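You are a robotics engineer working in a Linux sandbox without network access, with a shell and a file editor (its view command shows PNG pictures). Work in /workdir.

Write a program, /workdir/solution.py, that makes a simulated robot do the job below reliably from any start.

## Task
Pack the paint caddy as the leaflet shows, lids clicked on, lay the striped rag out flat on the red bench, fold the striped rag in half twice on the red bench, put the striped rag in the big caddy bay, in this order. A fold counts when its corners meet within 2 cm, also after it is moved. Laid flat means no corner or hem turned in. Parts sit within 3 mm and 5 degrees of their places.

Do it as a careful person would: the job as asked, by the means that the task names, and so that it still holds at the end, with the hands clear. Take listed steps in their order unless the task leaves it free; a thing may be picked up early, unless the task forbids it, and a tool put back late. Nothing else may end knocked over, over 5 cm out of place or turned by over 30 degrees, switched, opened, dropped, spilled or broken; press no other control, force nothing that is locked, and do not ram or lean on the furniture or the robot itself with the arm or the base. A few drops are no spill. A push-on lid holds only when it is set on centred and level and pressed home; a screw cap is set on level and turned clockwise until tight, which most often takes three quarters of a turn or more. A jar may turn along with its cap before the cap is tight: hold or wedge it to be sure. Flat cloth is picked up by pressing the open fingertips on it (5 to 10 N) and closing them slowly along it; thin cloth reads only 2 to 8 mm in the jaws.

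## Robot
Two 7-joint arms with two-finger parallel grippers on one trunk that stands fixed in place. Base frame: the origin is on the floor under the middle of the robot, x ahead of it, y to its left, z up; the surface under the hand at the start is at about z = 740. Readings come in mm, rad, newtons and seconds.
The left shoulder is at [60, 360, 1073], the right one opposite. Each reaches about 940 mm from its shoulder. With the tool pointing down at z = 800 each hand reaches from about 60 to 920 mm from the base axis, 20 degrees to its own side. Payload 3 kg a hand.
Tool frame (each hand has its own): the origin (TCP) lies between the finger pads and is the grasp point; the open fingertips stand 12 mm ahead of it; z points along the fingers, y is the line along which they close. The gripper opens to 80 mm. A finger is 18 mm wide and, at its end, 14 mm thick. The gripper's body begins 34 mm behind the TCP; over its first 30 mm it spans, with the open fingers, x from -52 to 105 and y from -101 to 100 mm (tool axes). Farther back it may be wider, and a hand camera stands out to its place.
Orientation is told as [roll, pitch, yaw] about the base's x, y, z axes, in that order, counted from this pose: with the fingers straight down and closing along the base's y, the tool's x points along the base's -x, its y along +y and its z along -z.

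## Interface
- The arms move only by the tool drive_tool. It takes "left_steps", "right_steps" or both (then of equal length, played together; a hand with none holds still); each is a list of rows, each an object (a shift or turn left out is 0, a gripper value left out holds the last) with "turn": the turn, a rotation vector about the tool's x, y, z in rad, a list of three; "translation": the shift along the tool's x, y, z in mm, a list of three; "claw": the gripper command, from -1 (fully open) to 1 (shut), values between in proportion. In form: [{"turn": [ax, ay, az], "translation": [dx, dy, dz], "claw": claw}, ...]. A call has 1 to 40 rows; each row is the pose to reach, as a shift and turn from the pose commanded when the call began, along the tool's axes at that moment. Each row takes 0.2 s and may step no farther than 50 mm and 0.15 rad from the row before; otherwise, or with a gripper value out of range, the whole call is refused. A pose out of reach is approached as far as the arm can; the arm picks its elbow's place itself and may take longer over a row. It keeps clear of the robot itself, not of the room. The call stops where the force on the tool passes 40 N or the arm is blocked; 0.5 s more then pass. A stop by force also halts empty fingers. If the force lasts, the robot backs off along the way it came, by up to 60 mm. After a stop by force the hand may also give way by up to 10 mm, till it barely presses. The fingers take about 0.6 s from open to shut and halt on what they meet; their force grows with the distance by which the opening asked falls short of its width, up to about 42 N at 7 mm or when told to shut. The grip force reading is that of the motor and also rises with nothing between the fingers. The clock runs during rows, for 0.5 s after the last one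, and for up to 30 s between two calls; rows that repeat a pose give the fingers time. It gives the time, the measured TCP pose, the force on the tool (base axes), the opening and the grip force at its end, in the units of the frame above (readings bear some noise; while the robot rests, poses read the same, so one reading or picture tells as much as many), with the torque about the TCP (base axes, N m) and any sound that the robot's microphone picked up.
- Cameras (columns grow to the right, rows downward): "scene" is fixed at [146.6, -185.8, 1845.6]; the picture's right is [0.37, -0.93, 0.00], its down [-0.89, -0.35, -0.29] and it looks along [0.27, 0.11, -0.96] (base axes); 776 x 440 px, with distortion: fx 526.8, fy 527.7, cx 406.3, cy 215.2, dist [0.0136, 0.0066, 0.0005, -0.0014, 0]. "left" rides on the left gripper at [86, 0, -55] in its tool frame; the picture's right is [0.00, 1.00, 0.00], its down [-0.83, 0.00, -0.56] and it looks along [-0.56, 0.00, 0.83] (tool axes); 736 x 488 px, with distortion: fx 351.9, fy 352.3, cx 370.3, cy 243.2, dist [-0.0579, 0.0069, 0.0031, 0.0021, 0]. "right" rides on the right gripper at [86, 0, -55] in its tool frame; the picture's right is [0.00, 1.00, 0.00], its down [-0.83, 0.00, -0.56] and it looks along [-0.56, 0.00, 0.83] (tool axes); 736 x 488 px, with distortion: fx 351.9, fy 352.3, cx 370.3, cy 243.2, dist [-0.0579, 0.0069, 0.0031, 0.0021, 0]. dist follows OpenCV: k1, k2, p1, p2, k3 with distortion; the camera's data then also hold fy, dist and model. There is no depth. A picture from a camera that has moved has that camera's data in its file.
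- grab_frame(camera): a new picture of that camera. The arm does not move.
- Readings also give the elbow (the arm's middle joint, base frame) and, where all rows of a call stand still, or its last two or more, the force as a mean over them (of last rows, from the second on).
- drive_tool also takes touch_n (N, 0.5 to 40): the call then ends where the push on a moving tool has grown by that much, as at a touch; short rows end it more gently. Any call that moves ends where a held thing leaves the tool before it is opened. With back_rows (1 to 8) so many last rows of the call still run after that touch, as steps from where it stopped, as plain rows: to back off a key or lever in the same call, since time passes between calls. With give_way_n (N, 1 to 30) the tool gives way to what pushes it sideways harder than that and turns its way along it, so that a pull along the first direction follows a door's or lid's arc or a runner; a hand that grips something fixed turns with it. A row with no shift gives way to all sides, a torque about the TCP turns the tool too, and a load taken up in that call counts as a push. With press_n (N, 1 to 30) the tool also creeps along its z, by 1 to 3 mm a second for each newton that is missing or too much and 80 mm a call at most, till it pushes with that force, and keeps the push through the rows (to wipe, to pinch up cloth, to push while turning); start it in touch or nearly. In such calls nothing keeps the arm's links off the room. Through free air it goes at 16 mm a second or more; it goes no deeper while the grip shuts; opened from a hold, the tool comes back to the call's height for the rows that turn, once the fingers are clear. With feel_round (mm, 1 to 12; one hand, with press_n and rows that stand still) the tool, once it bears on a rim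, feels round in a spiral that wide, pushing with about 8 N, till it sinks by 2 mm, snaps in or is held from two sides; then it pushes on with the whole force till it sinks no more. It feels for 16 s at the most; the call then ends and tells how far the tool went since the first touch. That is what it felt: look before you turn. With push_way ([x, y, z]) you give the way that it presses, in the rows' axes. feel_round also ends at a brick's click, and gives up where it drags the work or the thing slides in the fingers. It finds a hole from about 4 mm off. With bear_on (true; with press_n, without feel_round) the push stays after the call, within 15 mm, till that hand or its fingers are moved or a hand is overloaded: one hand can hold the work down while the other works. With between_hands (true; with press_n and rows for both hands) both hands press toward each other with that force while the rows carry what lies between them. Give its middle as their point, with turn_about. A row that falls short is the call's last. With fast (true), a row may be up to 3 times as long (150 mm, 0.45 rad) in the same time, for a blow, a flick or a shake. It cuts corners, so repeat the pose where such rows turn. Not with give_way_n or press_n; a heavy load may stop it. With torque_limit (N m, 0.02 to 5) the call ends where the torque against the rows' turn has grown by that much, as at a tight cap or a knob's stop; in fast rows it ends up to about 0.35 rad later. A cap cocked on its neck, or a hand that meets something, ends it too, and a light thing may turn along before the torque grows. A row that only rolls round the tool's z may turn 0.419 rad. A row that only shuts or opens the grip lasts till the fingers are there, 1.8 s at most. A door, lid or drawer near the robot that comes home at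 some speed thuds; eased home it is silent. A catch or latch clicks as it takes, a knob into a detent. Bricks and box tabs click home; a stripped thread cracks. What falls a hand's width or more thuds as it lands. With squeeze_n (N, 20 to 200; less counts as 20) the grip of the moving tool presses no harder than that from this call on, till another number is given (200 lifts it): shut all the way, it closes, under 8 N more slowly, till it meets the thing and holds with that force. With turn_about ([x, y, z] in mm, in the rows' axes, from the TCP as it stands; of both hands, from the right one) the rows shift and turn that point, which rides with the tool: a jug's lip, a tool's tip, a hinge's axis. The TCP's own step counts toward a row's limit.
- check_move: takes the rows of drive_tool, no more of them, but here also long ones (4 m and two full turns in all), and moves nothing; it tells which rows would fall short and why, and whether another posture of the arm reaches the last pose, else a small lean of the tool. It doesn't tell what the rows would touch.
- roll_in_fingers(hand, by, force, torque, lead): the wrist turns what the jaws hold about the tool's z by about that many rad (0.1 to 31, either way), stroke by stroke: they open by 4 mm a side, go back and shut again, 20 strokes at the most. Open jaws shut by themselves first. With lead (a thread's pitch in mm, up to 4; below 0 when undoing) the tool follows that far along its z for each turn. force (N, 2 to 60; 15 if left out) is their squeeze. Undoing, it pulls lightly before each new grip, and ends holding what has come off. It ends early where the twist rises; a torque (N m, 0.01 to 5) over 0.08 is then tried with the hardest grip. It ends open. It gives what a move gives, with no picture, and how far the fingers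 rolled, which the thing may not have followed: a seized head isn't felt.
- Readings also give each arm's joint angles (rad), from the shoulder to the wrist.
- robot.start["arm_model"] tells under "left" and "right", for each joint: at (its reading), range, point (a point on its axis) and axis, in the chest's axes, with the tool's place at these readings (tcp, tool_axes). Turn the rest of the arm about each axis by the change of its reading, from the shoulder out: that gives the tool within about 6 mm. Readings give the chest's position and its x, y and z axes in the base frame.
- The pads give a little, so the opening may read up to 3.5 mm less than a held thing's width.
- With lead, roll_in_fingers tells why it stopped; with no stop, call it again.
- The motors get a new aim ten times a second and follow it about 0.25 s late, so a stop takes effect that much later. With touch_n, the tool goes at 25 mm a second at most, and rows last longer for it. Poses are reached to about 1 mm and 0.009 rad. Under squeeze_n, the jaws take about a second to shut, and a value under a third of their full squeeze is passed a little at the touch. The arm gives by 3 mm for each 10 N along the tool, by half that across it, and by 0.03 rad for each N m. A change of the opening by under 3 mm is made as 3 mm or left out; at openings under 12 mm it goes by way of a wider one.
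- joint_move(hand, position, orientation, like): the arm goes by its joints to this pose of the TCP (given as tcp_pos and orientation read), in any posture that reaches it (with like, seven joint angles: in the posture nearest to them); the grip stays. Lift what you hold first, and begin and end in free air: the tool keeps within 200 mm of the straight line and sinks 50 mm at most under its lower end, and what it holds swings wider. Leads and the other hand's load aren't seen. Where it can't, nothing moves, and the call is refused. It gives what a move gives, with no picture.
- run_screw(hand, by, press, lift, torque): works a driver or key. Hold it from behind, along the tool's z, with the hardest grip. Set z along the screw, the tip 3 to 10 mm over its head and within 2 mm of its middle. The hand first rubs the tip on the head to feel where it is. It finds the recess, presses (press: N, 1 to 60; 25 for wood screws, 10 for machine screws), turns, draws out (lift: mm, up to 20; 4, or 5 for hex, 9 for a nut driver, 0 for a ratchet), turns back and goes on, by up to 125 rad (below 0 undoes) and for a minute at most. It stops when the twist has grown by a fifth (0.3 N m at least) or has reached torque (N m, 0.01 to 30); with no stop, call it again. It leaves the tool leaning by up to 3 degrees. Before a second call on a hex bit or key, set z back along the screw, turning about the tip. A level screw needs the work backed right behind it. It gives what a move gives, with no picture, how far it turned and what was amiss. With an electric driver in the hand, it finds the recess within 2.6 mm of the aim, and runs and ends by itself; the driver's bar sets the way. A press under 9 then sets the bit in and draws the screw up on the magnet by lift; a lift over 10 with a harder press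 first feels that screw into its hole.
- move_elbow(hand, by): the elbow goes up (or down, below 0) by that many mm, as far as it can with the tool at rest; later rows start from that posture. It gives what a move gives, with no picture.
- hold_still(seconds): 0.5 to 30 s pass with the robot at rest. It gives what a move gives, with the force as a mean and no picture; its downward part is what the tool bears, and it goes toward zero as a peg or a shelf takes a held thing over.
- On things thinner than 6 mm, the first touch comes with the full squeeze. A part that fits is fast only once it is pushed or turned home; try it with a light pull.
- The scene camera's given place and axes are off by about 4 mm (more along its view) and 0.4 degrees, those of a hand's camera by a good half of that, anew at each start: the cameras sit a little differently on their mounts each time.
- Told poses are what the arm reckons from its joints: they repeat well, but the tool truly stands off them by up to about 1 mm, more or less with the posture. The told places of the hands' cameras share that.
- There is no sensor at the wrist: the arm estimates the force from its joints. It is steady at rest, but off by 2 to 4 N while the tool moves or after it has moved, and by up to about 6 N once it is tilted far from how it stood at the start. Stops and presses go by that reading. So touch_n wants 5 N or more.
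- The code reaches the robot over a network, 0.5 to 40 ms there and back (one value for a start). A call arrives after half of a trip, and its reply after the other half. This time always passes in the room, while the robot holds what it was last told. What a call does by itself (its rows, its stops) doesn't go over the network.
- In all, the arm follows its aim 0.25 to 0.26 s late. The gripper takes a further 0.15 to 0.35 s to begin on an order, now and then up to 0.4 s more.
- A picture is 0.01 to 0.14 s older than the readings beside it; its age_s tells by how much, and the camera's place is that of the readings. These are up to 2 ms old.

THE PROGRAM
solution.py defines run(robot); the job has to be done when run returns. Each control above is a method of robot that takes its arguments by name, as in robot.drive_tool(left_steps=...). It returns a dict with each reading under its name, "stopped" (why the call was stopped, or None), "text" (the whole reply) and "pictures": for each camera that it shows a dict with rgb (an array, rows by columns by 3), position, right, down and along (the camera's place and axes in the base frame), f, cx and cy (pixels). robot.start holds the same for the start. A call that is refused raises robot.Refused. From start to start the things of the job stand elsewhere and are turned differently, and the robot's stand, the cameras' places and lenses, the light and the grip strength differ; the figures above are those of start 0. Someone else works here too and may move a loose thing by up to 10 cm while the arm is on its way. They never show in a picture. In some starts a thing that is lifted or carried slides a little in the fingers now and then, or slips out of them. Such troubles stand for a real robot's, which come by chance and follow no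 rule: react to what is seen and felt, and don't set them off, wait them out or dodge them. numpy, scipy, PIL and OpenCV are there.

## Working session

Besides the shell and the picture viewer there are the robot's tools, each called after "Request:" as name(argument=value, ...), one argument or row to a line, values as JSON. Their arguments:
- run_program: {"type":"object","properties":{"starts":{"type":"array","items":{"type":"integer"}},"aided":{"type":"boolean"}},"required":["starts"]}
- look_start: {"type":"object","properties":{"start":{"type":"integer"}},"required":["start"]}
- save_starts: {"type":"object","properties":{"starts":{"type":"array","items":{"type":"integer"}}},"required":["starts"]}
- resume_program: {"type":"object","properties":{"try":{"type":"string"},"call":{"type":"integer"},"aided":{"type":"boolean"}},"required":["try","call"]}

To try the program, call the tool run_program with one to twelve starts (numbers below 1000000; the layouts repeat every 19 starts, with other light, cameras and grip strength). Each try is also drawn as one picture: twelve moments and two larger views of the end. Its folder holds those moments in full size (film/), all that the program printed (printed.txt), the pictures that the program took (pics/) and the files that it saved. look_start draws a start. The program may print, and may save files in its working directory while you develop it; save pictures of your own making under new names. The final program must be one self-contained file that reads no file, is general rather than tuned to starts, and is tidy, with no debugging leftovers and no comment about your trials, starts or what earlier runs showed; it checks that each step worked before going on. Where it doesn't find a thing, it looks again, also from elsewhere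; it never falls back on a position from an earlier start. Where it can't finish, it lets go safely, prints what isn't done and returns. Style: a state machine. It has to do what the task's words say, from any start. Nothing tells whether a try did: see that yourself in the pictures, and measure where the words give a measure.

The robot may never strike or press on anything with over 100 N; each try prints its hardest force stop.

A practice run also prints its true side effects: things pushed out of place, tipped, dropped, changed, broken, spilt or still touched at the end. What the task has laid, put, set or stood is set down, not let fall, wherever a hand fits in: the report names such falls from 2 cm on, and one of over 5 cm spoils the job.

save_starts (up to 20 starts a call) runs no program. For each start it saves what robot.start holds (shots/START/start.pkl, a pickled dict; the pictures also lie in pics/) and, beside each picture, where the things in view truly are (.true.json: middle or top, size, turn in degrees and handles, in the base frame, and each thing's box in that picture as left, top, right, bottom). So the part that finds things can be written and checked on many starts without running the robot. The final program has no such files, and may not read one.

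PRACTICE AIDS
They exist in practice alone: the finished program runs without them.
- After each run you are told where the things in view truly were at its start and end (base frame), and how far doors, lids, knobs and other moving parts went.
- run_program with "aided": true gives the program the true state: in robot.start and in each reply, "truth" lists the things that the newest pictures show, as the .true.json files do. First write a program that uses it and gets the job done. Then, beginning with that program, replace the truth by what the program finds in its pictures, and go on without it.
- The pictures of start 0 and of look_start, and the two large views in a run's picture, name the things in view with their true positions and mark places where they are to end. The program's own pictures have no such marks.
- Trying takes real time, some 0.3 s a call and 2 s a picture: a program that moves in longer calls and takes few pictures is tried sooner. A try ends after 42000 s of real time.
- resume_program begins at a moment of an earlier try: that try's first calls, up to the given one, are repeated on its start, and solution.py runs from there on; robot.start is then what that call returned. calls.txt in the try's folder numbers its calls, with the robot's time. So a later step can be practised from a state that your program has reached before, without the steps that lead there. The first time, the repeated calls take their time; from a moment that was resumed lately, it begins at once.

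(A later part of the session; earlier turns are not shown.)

```bash
cd /workdir && ls && ls parts dev && wc -l parts/*.py
```

```text
dev
parts
pics
runs
shots
solution.py
start0
view
dev:
50_rag_023.py.txt
50_rag_tandem.py.txt
base0.py
build.sh
cam.py
colstat.py
e1.py
e2.py
e3.py
e4.py
e4_016.py
e4_021.py
e5.py
e6.py
evalsight.py
last.sh
lg.sh
lib.py
mont.py
rl.py
rx.py
spy.py
summ.py
t2.py
t_a.py
t_cal.py
t_confirm.py
t_dry.py
t_f2.py
t_heap.py
t_hold.py
t_rag.py
t_rag2.py
t_survey.py
tail.py
v024.py

parts:
10_motion.py
20_sight.py
30_cell.py
40_pack.py
45_cloth.py
50_rag.py
90_main.py
   214 parts/10_motion.py
   531 parts/20_sight.py
   266 parts/30_cell.py
   568 parts/40_pack.py
   111 parts/45_cloth.py
   494 parts/50_rag.py
    52 parts/90_main.py
  2236 total
```

```bash
cd /workdir && for s in 53 54; do echo "=== $s"; grep -nE "==|Setback|CRASH|VARIANT" runs/026_start$s/printed.txt | head -80; done
```

```text
=== 53
1:== SURVEY None 0
14:== CHOOSE None 40
15:== PICK ('pot', 'yellow') 40
22:== SEAT_POT ('pot', 'yellow') 60
31:== CHOOSE ('pot', 'yellow') 93
32:== PICK ('pot', 'orange') 93
39:== SET_DOWN ('pot', 'orange') 113
46:== PICK ('pot', 'orange') 141
53:== SEAT_POT ('pot', 'orange') 167
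61:== CHOOSE ('pot', 'orange') 206
62:== PICK ('pot', 'green') 206
69:== SET_DOWN ('pot', 'green') 231
74:Setback in SET_DOWN: the move was stopped (stopped in row 3 (left hand): the force on the tool passed its limit at 45 N (the readings are from after the stop); the commanded pose is now the measured one)
75:== RECOVER ('pot', 'green') 254
77:== SET_DOWN ('pot', 'green') 260
83:Setback in SET_DOWN: the green pot did not come to rest on the bench
84:== RECOVER ('pot', 'green') 289
86:== SET_DOWN ('pot', 'green') 295
91:Setback in SET_DOWN: the green pot did not come to rest on the bench
92:== RECOVER ('pot', 'green') 313
94:== SET_DOWN ('pot', 'green') 316
99:Setback in SET_DOWN: the move was stopped (stopped in row 4 (left hand): the force on the tool passed its limit at 51 N (the readings are from after the stop); the commanded pose is now the measured one)
100:== RECOVER ('pot', 'green') 344
102:== SET_DOWN ('pot', 'green') 349
105:Setback in SET_DOWN: the move was stopped (stopped in row 11 (left hand): the force on the tool passed its limit at 80 N (the readings are from after the stop); the commanded pose is now the measured one)
106:== RECOVER ('pot', 'green') 365
108:== SET_DOWN ('pot', 'green') 370
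113:Setback in SET_DOWN: the move was stopped (stopped in row 1 (left hand): the force on the tool passed its limit at 54 N (the readings are from after the stop); the commanded pose is now the measured one)
114:== RECOVER ('pot', 'green') 408
116:== SET_DOWN ('pot', 'green') 412
119:Setback in SET_DOWN: the move was stopped (stopped in row 34 (left hand): the force on the tool passed its limit at 103 N (the readings are from after the stop); the commanded pose is now the measured one)
120:== RECOVER ('pot', 'green') 444
122:== SET_DOWN ('pot', 'green') 449
125:Setback in SET_DOWN: the move was stopped (stopped in row 34 (left hand): the force on the tool passed its limit at 109 N (the readings are from after the stop); the commanded pose is now the measured one)
126:== RECOVER ('pot', 'green') 477
128:== SET_DOWN ('pot', 'green') 480
131:Setback in SET_DOWN: the move was stopped (stopped in row 35 (left hand): the force on the tool passed its limit at 127 N (the readings are from after the stop); the commanded pose is now the measured one)
132:== RECOVER ('pot', 'green') 509
134:== SET_DOWN ('pot', 'green') 512
137:Setback in SET_DOWN: the move was stopped (stopped in row 35 (left hand): the force on the tool passed its limit at 136 N (the readings are from after the stop); the commanded pose is now the measured one)
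138:== RECOVER ('pot', 'green') 543
140:== SET_DOWN ('pot', 'green') 547
143:Setback in SET_DOWN: the move was stopped (stopped in row 35 (left hand): the force on the tool passed its limit at 145 N (the readings are from after the stop); the commanded pose is now the measured one)
144:== RECOVER ('pot', 'green') 580
146:== SET_DOWN ('pot', 'green') 584
149:Setback in SET_DOWN: the move was stopped (stopped in row 35 (left hand): the force on the tool passed its limit at 90 N (the readings are from after the stop); the commanded pose is now the measured one)
150:== RECOVER ('pot', 'green') 625
152:== SET_DOWN ('pot', 'green') 630
155:Setback in SET_DOWN: the move was stopped (stopped in row 35 (left hand): the force on the tool passed its limit at 98 N (the readings are from after the stop); the commanded pose is now the measured one)
156:== RECOVER ('pot', 'green') 667
158:== SET_DOWN ('pot', 'green') 672
161:Setback in SET_DOWN: the move was stopped (stopped in row 35 (left hand): the force on the tool passed its limit at 144 N (the readings are from after the stop); the commanded pose is now the measured one)
162:== RECOVER ('pot', 'green') 706
164:== SET_DOWN ('pot', 'green') 710
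167:Setback in SET_DOWN: the move was stopped (stopped in row 35 (left hand): the force on the tool passed its limit at 112 N (the readings are from after the stop); the commanded pose is now the measured one)
168:== RECOVER ('pot', 'green') 736
170:== SET_DOWN ('pot', 'green') 739
173:Setback in SET_DOWN: the move was stopped (stopped in row 35 (left hand): the force on the tool passed its limit at 122 N (the readings are from after the stop); the commanded pose is now the measured one)
174:== RECOVER ('pot', 'green') 764
176:== SET_DOWN ('pot', 'green') 766
179:Setback in SET_DOWN: the move was stopped (stopped in row 35 (left hand): the force on the tool passed its limit at 118 N (the readings are from after the stop); the commanded pose is now the measured one)
180:== RECOVER ('pot', 'green') 793
182:== SET_DOWN ('pot', 'green') 796
185:Setback in SET_DOWN: the move was stopped (stopped in row 35 (left hand): the force on the tool passed its limit at 116 N (the readings are from after the stop); the commanded pose is now the measured one)
186:== RECOVER ('pot', 'green') 823
188:== SET_DOWN ('pot', 'green') 826
191:Setback in SET_DOWN: the move was stopped (stopped in row 35 (left hand): the force on the tool passed its limit at 114 N (the readings are from after the stop); the commanded pose is now the measured one)
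192:== RECOVER ('pot', 'green') 851
194:== SET_DOWN ('pot', 'green') 854
197:Setback in SET_DOWN: the move was stopped (stopped in row 35 (left hand): the force on the tool passed its limit at 140 N (the readings are from after the stop); the commanded pose is now the measured one)
198:== RECOVER ('pot', 'green') 881
200:== SET_DOWN ('pot', 'green') 884
203:Setback in SET_DOWN: the move was stopped (stopped in row 35 (left hand): the force on the tool passed its limit at 126 N (the readings are from after the stop); the commanded pose is now the measured one)
204:== RECOVER ('pot', 'green') 910
206:== SET_DOWN ('pot', 'green') 913
209:Setback in SET_DOWN: the move was stopped (stopped in row 35 (left hand): the force on the tool passed its limit at 150 N (the readings are from after the stop); the commanded pose is now the measured one)
210:== RECOVER ('pot', 'green') 937
212:== SET_DOWN ('pot', 'green') 940
215:Setback in SET_DOWN: the move was stopped (stopped in row 35 (left hand): the force on the tool passed its limit at 104 N (the readings are from after the stop); the commanded pose is now the measured one)
216:== RECOVER ('pot', 'green') 964
=== 54
1:== SURVEY None 0
14:== CHOOSE None 42
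15:== PICK ('pot', 'blue') 42
22:== SEAT_POT ('pot', 'blue') 60
30:== CHOOSE ('pot', 'blue') 88
31:== PICK ('pot', 'yellow') 88
38:== SET_DOWN ('pot', 'yellow') 111
41:Setback in SET_DOWN: the move was stopped (stopped in row 5 (left hand): the held thing left the tool; the commanded pose is now the measured one)
42:== RECOVER ('pot', 'yellow') 117
44:== SURVEY ('pot', 'yellow') 120
51:== CHOOSE ('pot', 'yellow') 147
52:== SEARCH ('pot', 'yellow') 147
62:== PICK ('pot', 'yellow') 185
69:== SEAT_POT ('pot', 'yellow') 214
77:== CHOOSE ('pot', 'yellow') 260
78:== PICK ('pot', 'orange') 260
85:== SEAT_POT ('pot', 'orange') 289
93:== CHOOSE ('pot', 'orange') 335
94:== PICK ('pot', 'green') 335
101:== SET_DOWN ('pot', 'green') 360
108:== PICK ('pot', 'green') 389
115:== SEAT_POT ('pot', 'green') 407
123:== CHOOSE ('pot', 'green') 444
124:== PICK ('lid', 'orange') 444
131:== FIT_LID ('lid', 'orange') 462
140:== CHOOSE ('lid', 'orange') 504
141:== PICK ('lid', 'blue') 504
148:== FIT_LID ('lid', 'blue') 520
157:== CHOOSE ('lid', 'blue') 568
158:== PICK ('lid', 'green') 568
165:== FIT_LID ('lid', 'green') 590
183:== CHOOSE ('lid', 'green') 701
184:== PICK ('lid', 'yellow') 701
191:== SET_DOWN ('lid', 'yellow') 724
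198:== PICK ('lid', 'yellow') 748
205:== FIT_LID ('lid', 'yellow') 763
207:Setback in FIT_LID: the move was stopped (stopped in row 7 (right hand): the held thing left the tool; the commanded pose is now the measured one)
208:== RECOVER ('lid', 'yellow') 768
210:== SURVEY ('lid', 'yellow') 770
217:== CHOOSE ('lid', 'yellow') 787
218:== SEARCH ('lid', 'yellow') 787
228:== PICK ('lid', 'yellow') 818
235:== FIT_LID ('lid', 'yellow') 834
237:Setback in FIT_LID: the move was stopped (stopped in row 7 (right hand): the held thing left the tool; the commanded pose is now the measured one)
238:== RECOVER ('lid', 'yellow') 839
240:== SURVEY ('lid', 'yellow') 841
247:== CHOOSE ('lid', 'yellow') 859
248:== SEARCH ('lid', 'yellow') 859
258:== PICK ('lid', 'yellow') 889
265:== FIT_LID ('lid', 'yellow') 907
272:== CHOOSE ('lid', 'yellow') 933
273:== PICK ('brush', None) 933
280:== LAY_BRUSH ('brush', None) 950
282:Setback in LAY_BRUSH: the move was stopped (stopped in row 10 (right hand): the held thing left the tool; the commanded pose is now the measured one)
283:== RECOVER ('brush', None) 956
285:== SURVEY ('brush', None) 958
292:== CHOOSE ('brush', None) 974
293:== SEARCH ('brush', None) 974
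303:== PICK ('brush', None) 1001
308:Setback in PICK: the fingers met something on their way to the brush
309:== RECOVER ('brush', None) 1014
312:== SURVEY ('brush', None) 1031
319:== CHOOSE ('brush', None) 1052
320:== SEARCH ('brush', None) 1052
330:== PICK ('brush', None) 1088
334:Setback in PICK: the move was stopped (stopped in row 3 (right hand): the force on the tool passed its limit at 116 N (the readings are from after the stop); the commanded pose is now the measured one)
335:== RECOVER ('brush', None) 1096
337:== SURVEY ('brush', None) 1100
344:== CHOOSE ('brush', None) 1117
345:== SEARCH ('brush', None) 1117
355:== PICK ('brush', None) 1150
359:Setback in PICK: the move was stopped (stopped in row 3 (right hand): the force on the tool passed its limit at 143 N (the readings are from after the stop); the commanded pose is now the measured one)
360:== RECOVER ('brush', None) 1160
362:== SURVEY ('brush', None) 1165
369:== CHOOSE ('brush', None) 1185
370:== SEARCH ('brush', None) 1185
380:== PICK ('brush', None) 1216
384:Setback in PICK: the move was stopped (stopped in row 3 (right hand): the force on the tool passed its limit at 175 N (the readings are from after the stop); the commanded pose is now the measured one)
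385:== RECOVER ('brush', None) 1226
388:== SURVEY ('brush', None) 1239
```

```bash
cd /workdir && cat parts/10_motion.py parts/30_cell.py
```

```text
import enum
import itertools
import math

import cv2
import numpy as np
from scipy import ndimage
from scipy.optimize import least_squares
from scipy.spatial.transform import Rotation

HANDS = ("left", "right")
OTHER = {"left": "right", "right": "left"}
SIDE = {"left": 1.0, "right": -1.0}
UP = np.array([0.0, 0.0, 1.0])
FINGERS_DOWN = np.diag([-1.0, 1.0, -1.0])
TIP = 12.0
JAW = 80.0
SHOULDER = {hand: np.array([60.0, 360.0 * SIDE[hand], 1073.0]) for hand in HANDS}
WRIST_NEAR, WRIST_FAR = 235.0, 700.0
HAND_HULL = np.array([(x, side * y, z) for x, y, z in (
    (0, 36, TIP), (-52, 101, -34), (0, 101, -34), (40, 101, -34), (108, 30, -34), (-85, 30, -100), (85, 30, -100),
    (-85, 85, -100), (0, 85, -100), (85, 85, -100), (-85, 85, -250), (85, 85, -250)) for side in (-1, 1)])


class Setback(Exception):
    """A step did not work as it should."""


def attitude(yaw=0.0, pitch=0.0, roll=0.0):
    """Tool axes (as columns) for an orientation in the robot's convention."""
    return Rotation.from_euler("xyz", [roll, pitch, yaw]).as_matrix() @ FINGERS_DOWN


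def turned(vector):
    return Rotation.from_rotvec(vector).as_matrix()


def turn_between(a, b):
    """Rotation vector, in the axes of a, that takes the axes a to the axes b."""
    return Rotation.from_matrix(a.T @ b).as_rotvec()


def wrap(angle, period=2 * math.pi):
    return (angle + period / 2) % period - period / 2


def heading(angle):
    return np.array([math.cos(angle), math.sin(angle)])


def bearing(vector):
    return math.atan2(vector[1], vector[0])


def norm(vector):
    return float(np.linalg.norm(vector))


def unit(vector):
    return np.asarray(vector, float) / max(norm(vector), 1e-9)


def at(xy, z):
    return np.array([xy[0], xy[1], z], float)


def stretch(hand, place, axes=FINGERS_DOWN):
    """Distance from the shoulder to the wrist with the tool at this pose."""
    arm = np.asarray(place, float) - 207 * axes[:, 2] - SHOULDER[hand]
    along = arm @ axes[:, 2]
    return np.hypot(along, np.sqrt(np.maximum((arm * arm).sum(axis=-1) - along ** 2, 0)) - 88)


def angles(hand, place, axes):
    """Yaw, pitch and roll of a pose, the yaw wound as the wrist can take it, and the wrist's twist."""
    roll, pitch, yaw = Rotation.from_matrix(axes @ FINGERS_DOWN).as_euler("xyz")
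    outward = bearing(place - 207 * axes[:, 2] - SHOULDER[hand])
    twist = wrap(SIDE[hand] * (yaw - outward) + 0.785)
    return np.array([outward + SIDE[hand] * (twist - 0.785), pitch, roll]), twist


def in_reach(hand, place, axes, spare=0.0):
    return (WRIST_NEAR <= stretch(hand, place, axes) <= WRIST_FAR - spare
            and abs(angles(hand, place, axes)[1]) < 2.7)


def clearance(place, axes, opening, points):
    """How far the hand at this pose stays from points that stand on the bench."""
    x, y, z = ((points - place) @ axes).T
    y, half = abs(y), opening / 2
    parts = [(-10, 10, half, half + 16, TIP), (-11, 11, half, half + 28, -15),
             (-52, 40, -1e3, 101, -34), (40, 108, -1e3, 30, -34), (-85, 85, -1e3, 85, -100)]
    return min(np.max([x0 - x, x - x1, y0 - y, y - y1, 2 * (z - front)], axis=0).min()
               for x0, x1, y0, y1, front in parts)


def lowest_of_hand(place, axes, opening):
    corners = [(x, y * side, z) for side in (-1, 1) for x, y, z in (
        (-9, opening / 2 + 14, TIP), (9, opening / 2 + 14, TIP), (-52, 101, -34), (40, 101, -34), (105, 30, -34))]
    return float((place + np.array(corners) @ axes.T)[:, 2].min())


class Arms:
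    """Moves the hands through poses given in the base frame."""

    def __init__(self, robot):
        self.robot = robot
        self.reading = robot.start
        self.aim = {hand: self.pose(hand) for hand in HANDS}
        self.heard = ""

    def pose(self, hand):
        roll, pitch, yaw = self.reading[hand + "_orientation"]
        return np.array(self.reading[hand + "_tcp_pos"], float), attitude(yaw, pitch, roll)

    def place(self, hand):
        return self.pose(hand)[0]

    def width(self, hand):
        return float(self.reading[hand + "_gripper_width"])

    def force(self, hand):
        return np.array(self.reading[hand + "_contact_force"], float)

    def _steps(self, hand, poses):
        origin, axes = self.aim[hand]
        steps = []
        for place, facing, opening in poses:
            step = {"translation": (axes.T @ (place - origin)).tolist(), "turn": turn_between(axes, facing).tolist()}
            if opening is not None:
                step["claw"] = float(np.clip(1 - 2 * opening / JAW, -1, 1))
            steps.append(step)
        return steps

    def allows(self, hand, route):
        steps = self._steps(hand, [(place, axes, None) for place, axes in route])
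        return "short" not in self.robot.check_move(**{hand + "_steps": steps})["text"]

    def play(self, rows, **options):
        """Play rows of (place, axes, opening or None) for each hand; true if a wanted touch ended them."""
        for first in range(0, len(next(iter(rows.values()))), 40):
            part = {hand: poses[first:first + 40] for hand, poses in rows.items()}
            steps = {hand + "_steps": self._steps(hand, poses) for hand, poses in part.items()}
            self.reading = self.robot.drive_tool(**steps, **options)
            stopped, text = self.reading["stopped"], self.reading["text"]
            self.heard += "".join(line for line in text.splitlines() if line.startswith("heard"))
            missed = 0.0
            for hand, poses in part.items():
                (place, facing, _), (here, axes) = poses[-1], self.pose(hand)
                off = max(norm(here - place), 125 * norm(turn_between(axes, facing)))
                self.aim[hand] = (here, axes) if stopped or off > 5 or "press_n" in options else (place, facing)
                missed = max(missed, off)
            if stopped and "touch_n" in options and "the force on the tool" in stopped:
                return True
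            if stopped:
                raise Setback(f"the move was stopped ({stopped})")
            if "out of reach" in text and missed > 6:
                raise Setback("a hand fell short of its aim")
        return False

    def unwind(self, hand, place, axes):
        """Go to a pose in free air by the joints, ending with the elbow up."""
        (yaw, pitch, roll), twist = angles(hand, place, axes)
        like = [-SIDE[hand] * bearing(place - SHOULDER[hand]), -0.1, 0.0, 2.2, 0.0, 1.0 + pitch, twist - 0.785]
        self.reading = self.robot.joint_move(hand=hand, position=place.tolist(), like=[float(q) for q in like],
                                             orientation=[float(roll), float(pitch), float(wrap(yaw))])
        self.aim[hand] = self.pose(hand)

    def route(self, hand, place, axes, height):
        """Poses that lead up to a height, across, round the shoulder if need be, and down to a pose."""
        start, facing = self.aim[hand]
        first, last = at(start, max(start[2], height)), at(place, max(place[2], height))
        before, after = angles(hand, first, facing)[0], angles(hand, last, axes)[0]
        route = [(first, facing)]
        for share in np.arange(1, 6) / 6:
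            via, turn = first + share * (last - first), attitude(*(before + share * (after - before)))
            while stretch(hand, via, turn) < WRIST_NEAR + 10:
                via = via + 5 * unit(at(via - SHOULDER[hand], 0))
            route.append((via, turn))
        return route + [(last, axes), (np.asarray(place, float), axes)]

    def travel(self, routes, speed=240.0, spin=0.7, opening=None, **options):
        """Take hands along routes of (place, axes) together, easing in and out."""
        legs = {}
        for hand, route in routes.items():
            poses = [self.aim[hand]] + [(np.asarray(p, float), a) for p, a in route]
            times = [max(norm(b[0] - a[0]) / speed, norm(turn_between(a[1], b[1])) / spin, 1e-6)
                     for a, b in zip(poses, poses[1:])]
            legs[hand] = poses, np.concatenate([[0.0], np.cumsum(times)])
        needed = max(times[-1] for _, times in legs.values()) / 0.2
        count = 1
        while True:
            index = np.arange(count)
            pace = np.minimum(1.0, (np.minimum(index, index[::-1]) + 1) * 0.4)
            if pace.sum() >= needed:
                break
            count += 1
        rows = {}
        for hand, (poses, times) in legs.items():
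            rows[hand] = []
            gap = opening.get(hand) if isinstance(opening, dict) else opening
            for t in np.cumsum(pace) / pace.sum() * times[-1]:
                k = int(np.clip(np.searchsorted(times, t) - 1, 0, len(poses) - 2))
                share = (t - times[k]) / (times[k + 1] - times[k])
                (p, a), (q, b) = poses[k], poses[k + 1]
                rows[hand].append((p + share * (q - p), a @ turned(share * turn_between(a, b)), gap))
        return self.play(rows, **options)

    def move(self, hand, place, axes=None, **options):
        return self.travel({hand: [(place, self.aim[hand][1] if axes is None else axes)]}, **options)

    def jaws(self, hands, openings, **options):
        """Step the fingers through these openings with the hands at rest."""
        return self.play({hand: [(*self.aim[hand], gap) for gap in openings] for hand in hands}, **options)


# ---------------------------------------------------------------- the workplace

class State(enum.Enum):
    SURVEY = enum.auto()
    CHOOSE = enum.auto()
    SEARCH = enum.auto()
    PICK = enum.auto()
    SET_DOWN = enum.auto()
    SEAT_POT = enum.auto()
    FIT_LID = enum.auto()
    LAY_BRUSH = enum.auto()
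    TRIM_BRUSH = enum.auto()
    CHECK_CADDY = enum.auto()
    READ_RAG = enum.auto()
    HANG_RAG = enum.auto()
    SPAN_RAG = enum.auto()
    SPREAD_RAG = enum.auto()
    FOLD_ONCE = enum.auto()
    FOLD_TWICE = enum.auto()
    STOW_RAG = enum.auto()
    CHECK_BAY = enum.auto()
    RECOVER = enum.auto()
    GIVE_UP = enum.auto()
    DONE = enum.auto()


BENCH_HALF = np.array([350.0, 625.0])
BARE = (BENCH, RED)
NOT_BARE = votes(set(range(HIDDEN)) - set(BARE))
BENCH_PATTERN = [(border(*(BENCH_HALF + gap), 30), votes(BARE) if gap < 0 else NOT_BARE, 1.0) for gap in (-14, -4, 4, 14)]
# The leaflet's frame: the origin is the middle of its lower edge, and it leans back along x.
PAPER = votes((WHITE, WOOD))
LEAFLET_PATTERN = [(patch(4, 16, -204, 204, 2, 24), PAPER, 3.0), (patch(60, 180, -200, 200, 3, 10), PAPER, 2.0),
                   (patch(-14, -5, -204, 204, 2, 24), votes(BARE), 3.0),
                   (patch(4, 60, -218, 218, 5, 2), votes(BARE), 1.5)]
LEAFLET_SLOPE, LEAFLET_TOP = 1.9, BENCH_Z + 265
LEAFLET_POINTS = np.array([(x, y, min(BENCH_Z + 10 + LEAFLET_SLOPE * x, LEAFLET_TOP))
                           for x, y in patch(0, 195, -210, 210, 14, 22)])
CADDY_POINTS = np.array([at(xy, CADDY_TOP) for xy in np.vstack(
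    [border(139, 164, 36), patch(-139, 139, -112, -26, 28, 7)])])
OVERVIEWS = [{"left": ((590, 150, 1190), (0, 0.75, 0)), "right": ((600, -380, 1190), (0, 0.8, 0))},
             {"left": ((570, 360, 1180), (0, 0.4, 0)), "right": ((510, -220, 1180), (0, 0.4, 0))},
             {"left": ((680, 450, 1130), (-0.3, 0.55, 0)), "right": ((460, -80, 1150), (0.3, 0.6, 0))}]
PARKING = {"left": (np.array([400.0, 680.0, 1000.0]), attitude(0.5)),
           "right": (np.array([560.0, -400.0, 1070.0]), attitude(0.0, 0.35, 0.45))}


class Workplace:
    """The robot, and what it has found out about the bench and the things on it."""

    def __init__(self, robot):
        self.robot = robot
        self.arms = Arms(robot)
        self.mounts, self.gains, self.doubts = {}, {}, 0
        self.bench = self.caddy = self.leaflet = None
        self.things = {}
        self.packed = set()
        self.busy = []
        self.grid = Grid((620, 0), 760, 4.0)
        self.bare = np.zeros(self.grid.xy.shape[:2], bool)
        self.clutter = np.zeros((0, 3))

    def look(self, hand):
        picture = self.robot.grab_frame(camera=hand)["pictures"][hand]
        if hand not in self.gains:
            self.gains[hand] = white_balance(picture["rgb"])
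        return View(picture, self.arms.width(hand), self.mounts.get(hand, np.zeros(6)), self.gains[hand])

    def look_at(self, hand, target, distance, axes):
        """Point the hand's camera at a place from this distance and take a picture."""
        place = target - axes @ (CAMERA_PLACE + distance * CAMERA_AXES[2])
        outward = unit(at(place - SHOULDER[hand], 0))
        for _ in range(60):
            span = stretch(hand, place, axes)
            if WRIST_NEAR + 15 < span < WRIST_FAR - 10 and clearance(place, axes, JAW, self.obstacles()) > 25:
                break
            place = place + (8 * outward if span <= WRIST_NEAR + 15 else 3 * UP - 8 * outward)
        self.go(hand, place, axes, opening=JAW)
        return self.look(hand)

    def overview(self, number):
        """A picture from each hand, high above the bench."""
        poses = OVERVIEWS[number % len(OVERVIEWS)]
        self.arms.travel({hand: self.way(hand, np.array(place, float), attitude(*turn))
                          for hand, (place, turn) in poses.items()}, opening=JAW)
        return [self.look(hand) for hand in HANDS]

    def goal(self, name):
        """A pot, a lid or the brush where the leaflet shows it."""
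        kind, paint = name
        spot, z = {"pot": (HOLES.get(paint), CADDY_FLOOR + 31), "lid": (HOLES.get(paint), CADDY_FLOOR + 60),
                   "brush": (SLOT_MIDDLE, SLOT_FLOOR + BRUSH_THICK / 2)}[kind]
        return Thing(kind, paint, at(placed(self.caddy, spot), z), turned(UP * self.caddy[2]))

    def ground(self, xy):
        """Height of what a thing at this place stands on."""
        local = within(self.caddy, xy[:2])
        if (abs(local) > CADDY_HALF).any():
            return BENCH_Z
        return CADDY_FLOOR if (abs(local - BAY_MIDDLE) < BAY_HALF).all() else CADDY_TOP

    def on_bench(self, points, margin):
        return (abs(within(self.bench, points)[..., :2]) < BENCH_HALF - margin).all(axis=-1)

    def beside_caddy(self, points):
        """Distance of points from the caddy's sides."""
        return np.linalg.norm(np.maximum(abs(within(self.caddy, points)[..., :2]) - CADDY_HALF, 0), axis=-1)

    def beside_leaflet(self, points):
        local = within(self.leaflet, points)[..., :2] - (100, 0)
        return np.linalg.norm(np.maximum(abs(local) - (100, 210), 0), axis=-1)

    def room(self, points):
        """Distance of points from the bench's edges, the caddy and the leaflet."""
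        inside = (BENCH_HALF - abs(within(self.bench, points)[..., :2])).min(axis=-1)
        return np.min([inside, self.beside_caddy(points), self.beside_leaflet(points)], axis=0)

    def above_furniture(self, points):
        """How well points in space keep clear of the caddy and the leaflet."""
        height = points[..., 2]
        before = (height - BENCH_Z - 10) / LEAFLET_SLOPE - within(self.leaflet, points)[..., 0]
        leaflet = np.max([self.beside_leaflet(points), before, height - LEAFLET_TOP], axis=0) - 11
        return np.minimum(leaflet, np.maximum(self.beside_caddy(points), 2 * (height - CADDY_TOP)))

    def obstacles(self, without=None):
        parts = [self.clutter, np.array([[0.0, 0.0, 0.0]])]
        parts += [thing.outline() for name, thing in self.things.items() if name != without]
        parts += [self.goal(name).outline() for name in self.packed if name != without]
        parts += [placed(pose, points) for pose, points in ((self.caddy, CADDY_POINTS), (self.leaflet, LEAFLET_POINTS))
                  if pose is not None]
        return np.vstack(parts)

    def way(self, hand, place, axes, load=None):
        """The lowest route on which the hand and its load pass over everything."""
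        points = self.obstacles(load.name if load else None)
        start = self.arms.aim[hand][0]
        floor = BENCH_Z + 60 if norm((place - start)[:2]) > 15 else BENCH_Z
        for height in np.arange(max(min(start[2], place[2]), floor), BENCH_Z + 330, 10).tolist() + [BENCH_Z + 330]:
            route = self.arms.route(hand, place, axes, height)
            poses = [(p + share * (q - p), a @ turned(share * turn_between(a, b)))
                     for (p, a), (q, b) in zip(route, route[1:-1]) for share in (0.0, 0.25, 0.5, 0.75, 1.0)]
            if all(self._passes(*pose, points, load) for pose in poses):
                break
        return route

    @staticmethod
    def _passes(place, axes, points, load):
        points = points[(abs(points - place)[:, :2] < 230).all(axis=1) & (points[:, 2] > place[2] - 130)]
        if load is not None:
            shape = load.carried(place, axes).outline()
            low, high = shape.min(axis=0) - (20, 20, 16), shape.max(axis=0) + (20, 20, 1e3)
            if low[2] < BENCH_Z + 10 or ((points > low) & (points < high)).all(axis=1).any():
                return False
        return not len(points) or min(clearance(place, axes, gap, points) for gap in (0, JAW)) > 24

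    def go(self, hand, place, axes, load=None, opening=None):
        """Take a hand to a pose while the other one, unless it holds the rag, gets out of its way."""
        routes = {hand: self.way(hand, place, axes, load)}
        other = OTHER[hand]
        aside, facing = PARKING[other]
        aside = aside + (0, SIDE[other] * max(420 - SIDE[other] * (aside - place)[1], 0), 0)
        if other not in self.busy and norm(self.arms.aim[other][0] - aside) > 20:
            routes[other] = self.way(other, aside, facing)
        self.arms.travel(routes, opening={hand: opening})

    def find_furniture(self, views):
        """Find the bench, the caddy and the leaflet, and blank out the last two; true if all are known."""
        if self.bench is None:
            bench, score = match_pattern(views, BENCH_PATTERN, BENCH_Z, (650, 0), 300,
                                         np.radians(np.arange(-16, 16.1, 1)), 4.0)
            if score < 0.2:
                return False
            self.bench = bench
        caddy, score = max((find_pattern([view], CADDY_PATTERN, CADDY_TOP, self.bench, 520) for view in views[1::2]),
                           key=lambda found: found[1])
        if score < 0.45:
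            return False
        self.caddy = caddy
        for view in views:
            self.hide_caddy(view)
        leaflet, score = match_pattern(views, LEAFLET_PATTERN, BENCH_Z, self.bench, 520,
                                       self.bench[2] + np.radians(np.arange(-40, 40.1, 2)), 4.0)
        if score > 0.3 and self.on_bench(placed(leaflet, (100, 0)), 60):
            self.leaflet = leaflet
        for view in views if self.leaflet is not None else ():
            self.hide_leaflet(view)
        return self.leaflet is not None

    def hide_caddy(self, view):
        view.hide(placed(self.caddy, [at(xy, z) for xy in border(*CADDY_HALF, 6) for z in (BENCH_Z, CADDY_TOP)]))

    def hide_leaflet(self, view):
        view.hide(placed(self.leaflet, np.vstack([LEAFLET_POINTS, np.minimum(LEAFLET_POINTS, BENCH_Z)])))

    def find_caddy_from_above(self):
        """Look down into the big bay and note where the caddy is; gives the picture."""
        for distance in (330, 430):
            view = self.look_at("right", at(placed(self.caddy, BAY_MIDDLE + (50, 0)), CADDY_FLOOR), distance,
                                attitude(self.caddy[2], 0.5))
            pose, score = find_pattern([view], CADDY_PATTERN, CADDY_TOP, self.caddy, 130)
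            if score > 0.3:
                self.caddy = fit_edges(view, pose, CADDY_EDGES)[0]
                return view
        raise Setback("the caddy is not to be seen")

    def calibrate_camera(self, hand):
        """Find how the hand's camera sits on its mount by looking at the caddy from several sides."""
        target = at(placed(self.caddy, (-20, -50 if hand == "right" else 20)), CADDY_TOP)
        outward = bearing(target - SHOULDER[hand])
        stands = {"right": ((0.8, 0.35, 330), (0.0, 0.0, 240), (-0.8, 0.35, 300)),
                  "left": ((0.6, 0.0, 400), (0.0, -0.2, 330), (-0.6, 0.0, 400))}[hand]
        views = [self.look_at(hand, target, distance + 25 * self.doubts, attitude(outward + yaw, pitch))
                 for yaw, pitch, distance in stands]
        mount, caddy, agreement = max((calibrate(views, self.caddy, depth) for depth in range(-12, 13, 6)),
                                      key=lambda fit: fit[2])
        if agreement < 0.76 - 0.08 * self.doubts or norm(mount[:3]) > 22:
            self.doubts += 1
            raise Setback(f"the {hand} camera's pictures of the caddy disagree")
        self.mounts[hand] = mount
        if hand == "right":
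            self.caddy = caddy

    def confirm_caddy(self, view, load=None):
        """Refine the caddy's pose in a close picture; false if it is not where it was."""
        blockers = [self.goal(name) for name in self.packed] + ([load] if load else [])
        pose, support, agreement = fit_edges(view, self.caddy, CADDY_EDGES, [b for b in blockers if b.kind in SIZES])
        needed = (0, 21) if load and load.kind == "brush" else (8, 30)
        if (support < needed).any() or agreement < 0.55 or norm((pose - self.caddy)[:2]) > 6:
            return False
        if support[0] > 15:
            self.caddy = pose
        return True

    def map_bench(self, views):
        """Note where the bench is bare, and take whatever else lies on it for a heap of cloth."""
        cells = self.grid.level(BENCH_Z)
        seen = np.array([view.classes_at(cells) for view in views])
        usable = self.on_bench(cells, 8) & (self.beside_caddy(cells) > 6) & (self.beside_leaflet(cells) > 6)
        self.bare = np.isin(seen, BARE).any(axis=0)
        for thing in self.things.values():
            index = np.round((thing.outline()[:, 1::-1] - self.grid.origin[::-1]) / self.grid.cell).astype(np.int32)
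            under = cv2.fillConvexPoly(np.zeros(self.bare.shape, np.uint8), cv2.convexHull(index), 1)
            self.bare |= ndimage.binary_dilation(under, iterations=2)
        heap = ndimage.binary_opening(usable & ~self.bare & (seen != HIDDEN).any(axis=0), iterations=4)
        blobs, count = ndimage.label(heap)
        pale = ndimage.sum_labels((seen == WHITE).any(axis=0), blobs, np.arange(count + 1)) * self.grid.cell ** 2
        heap &= pale[blobs] > 4000
        depth = ndimage.distance_transform_edt(heap) * self.grid.cell
        self.clutter = np.dstack([self.grid.xy, BENCH_Z + np.minimum(8 + 1.6 * depth, 65)])[::2, ::2][heap[::2, ::2]]
        self.bare = usable & ~heap & (seen != HIDDEN).any(axis=0)

    def retreat(self):
        """Lift both hands clear, and bring an arm whose elbow has swung out back to an easy posture."""
        arms = self.arms
        for hand in sorted(HANDS, key=lambda h: -arms.place(h)[2]):
            place, axes = arms.aim[hand]
            try:
                if place[2] < BENCH_Z + 170:
                    arms.move(hand, at(place, BENCH_Z + 170))
                cramped = abs(arms.reading[hand + "_joint angles"][2]) > 1.0
            except Setback:
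                cramped = arms.place(hand)[2] > BENCH_Z + 120
            if cramped:
                arms.unwind(hand, *PARKING[hand])
```

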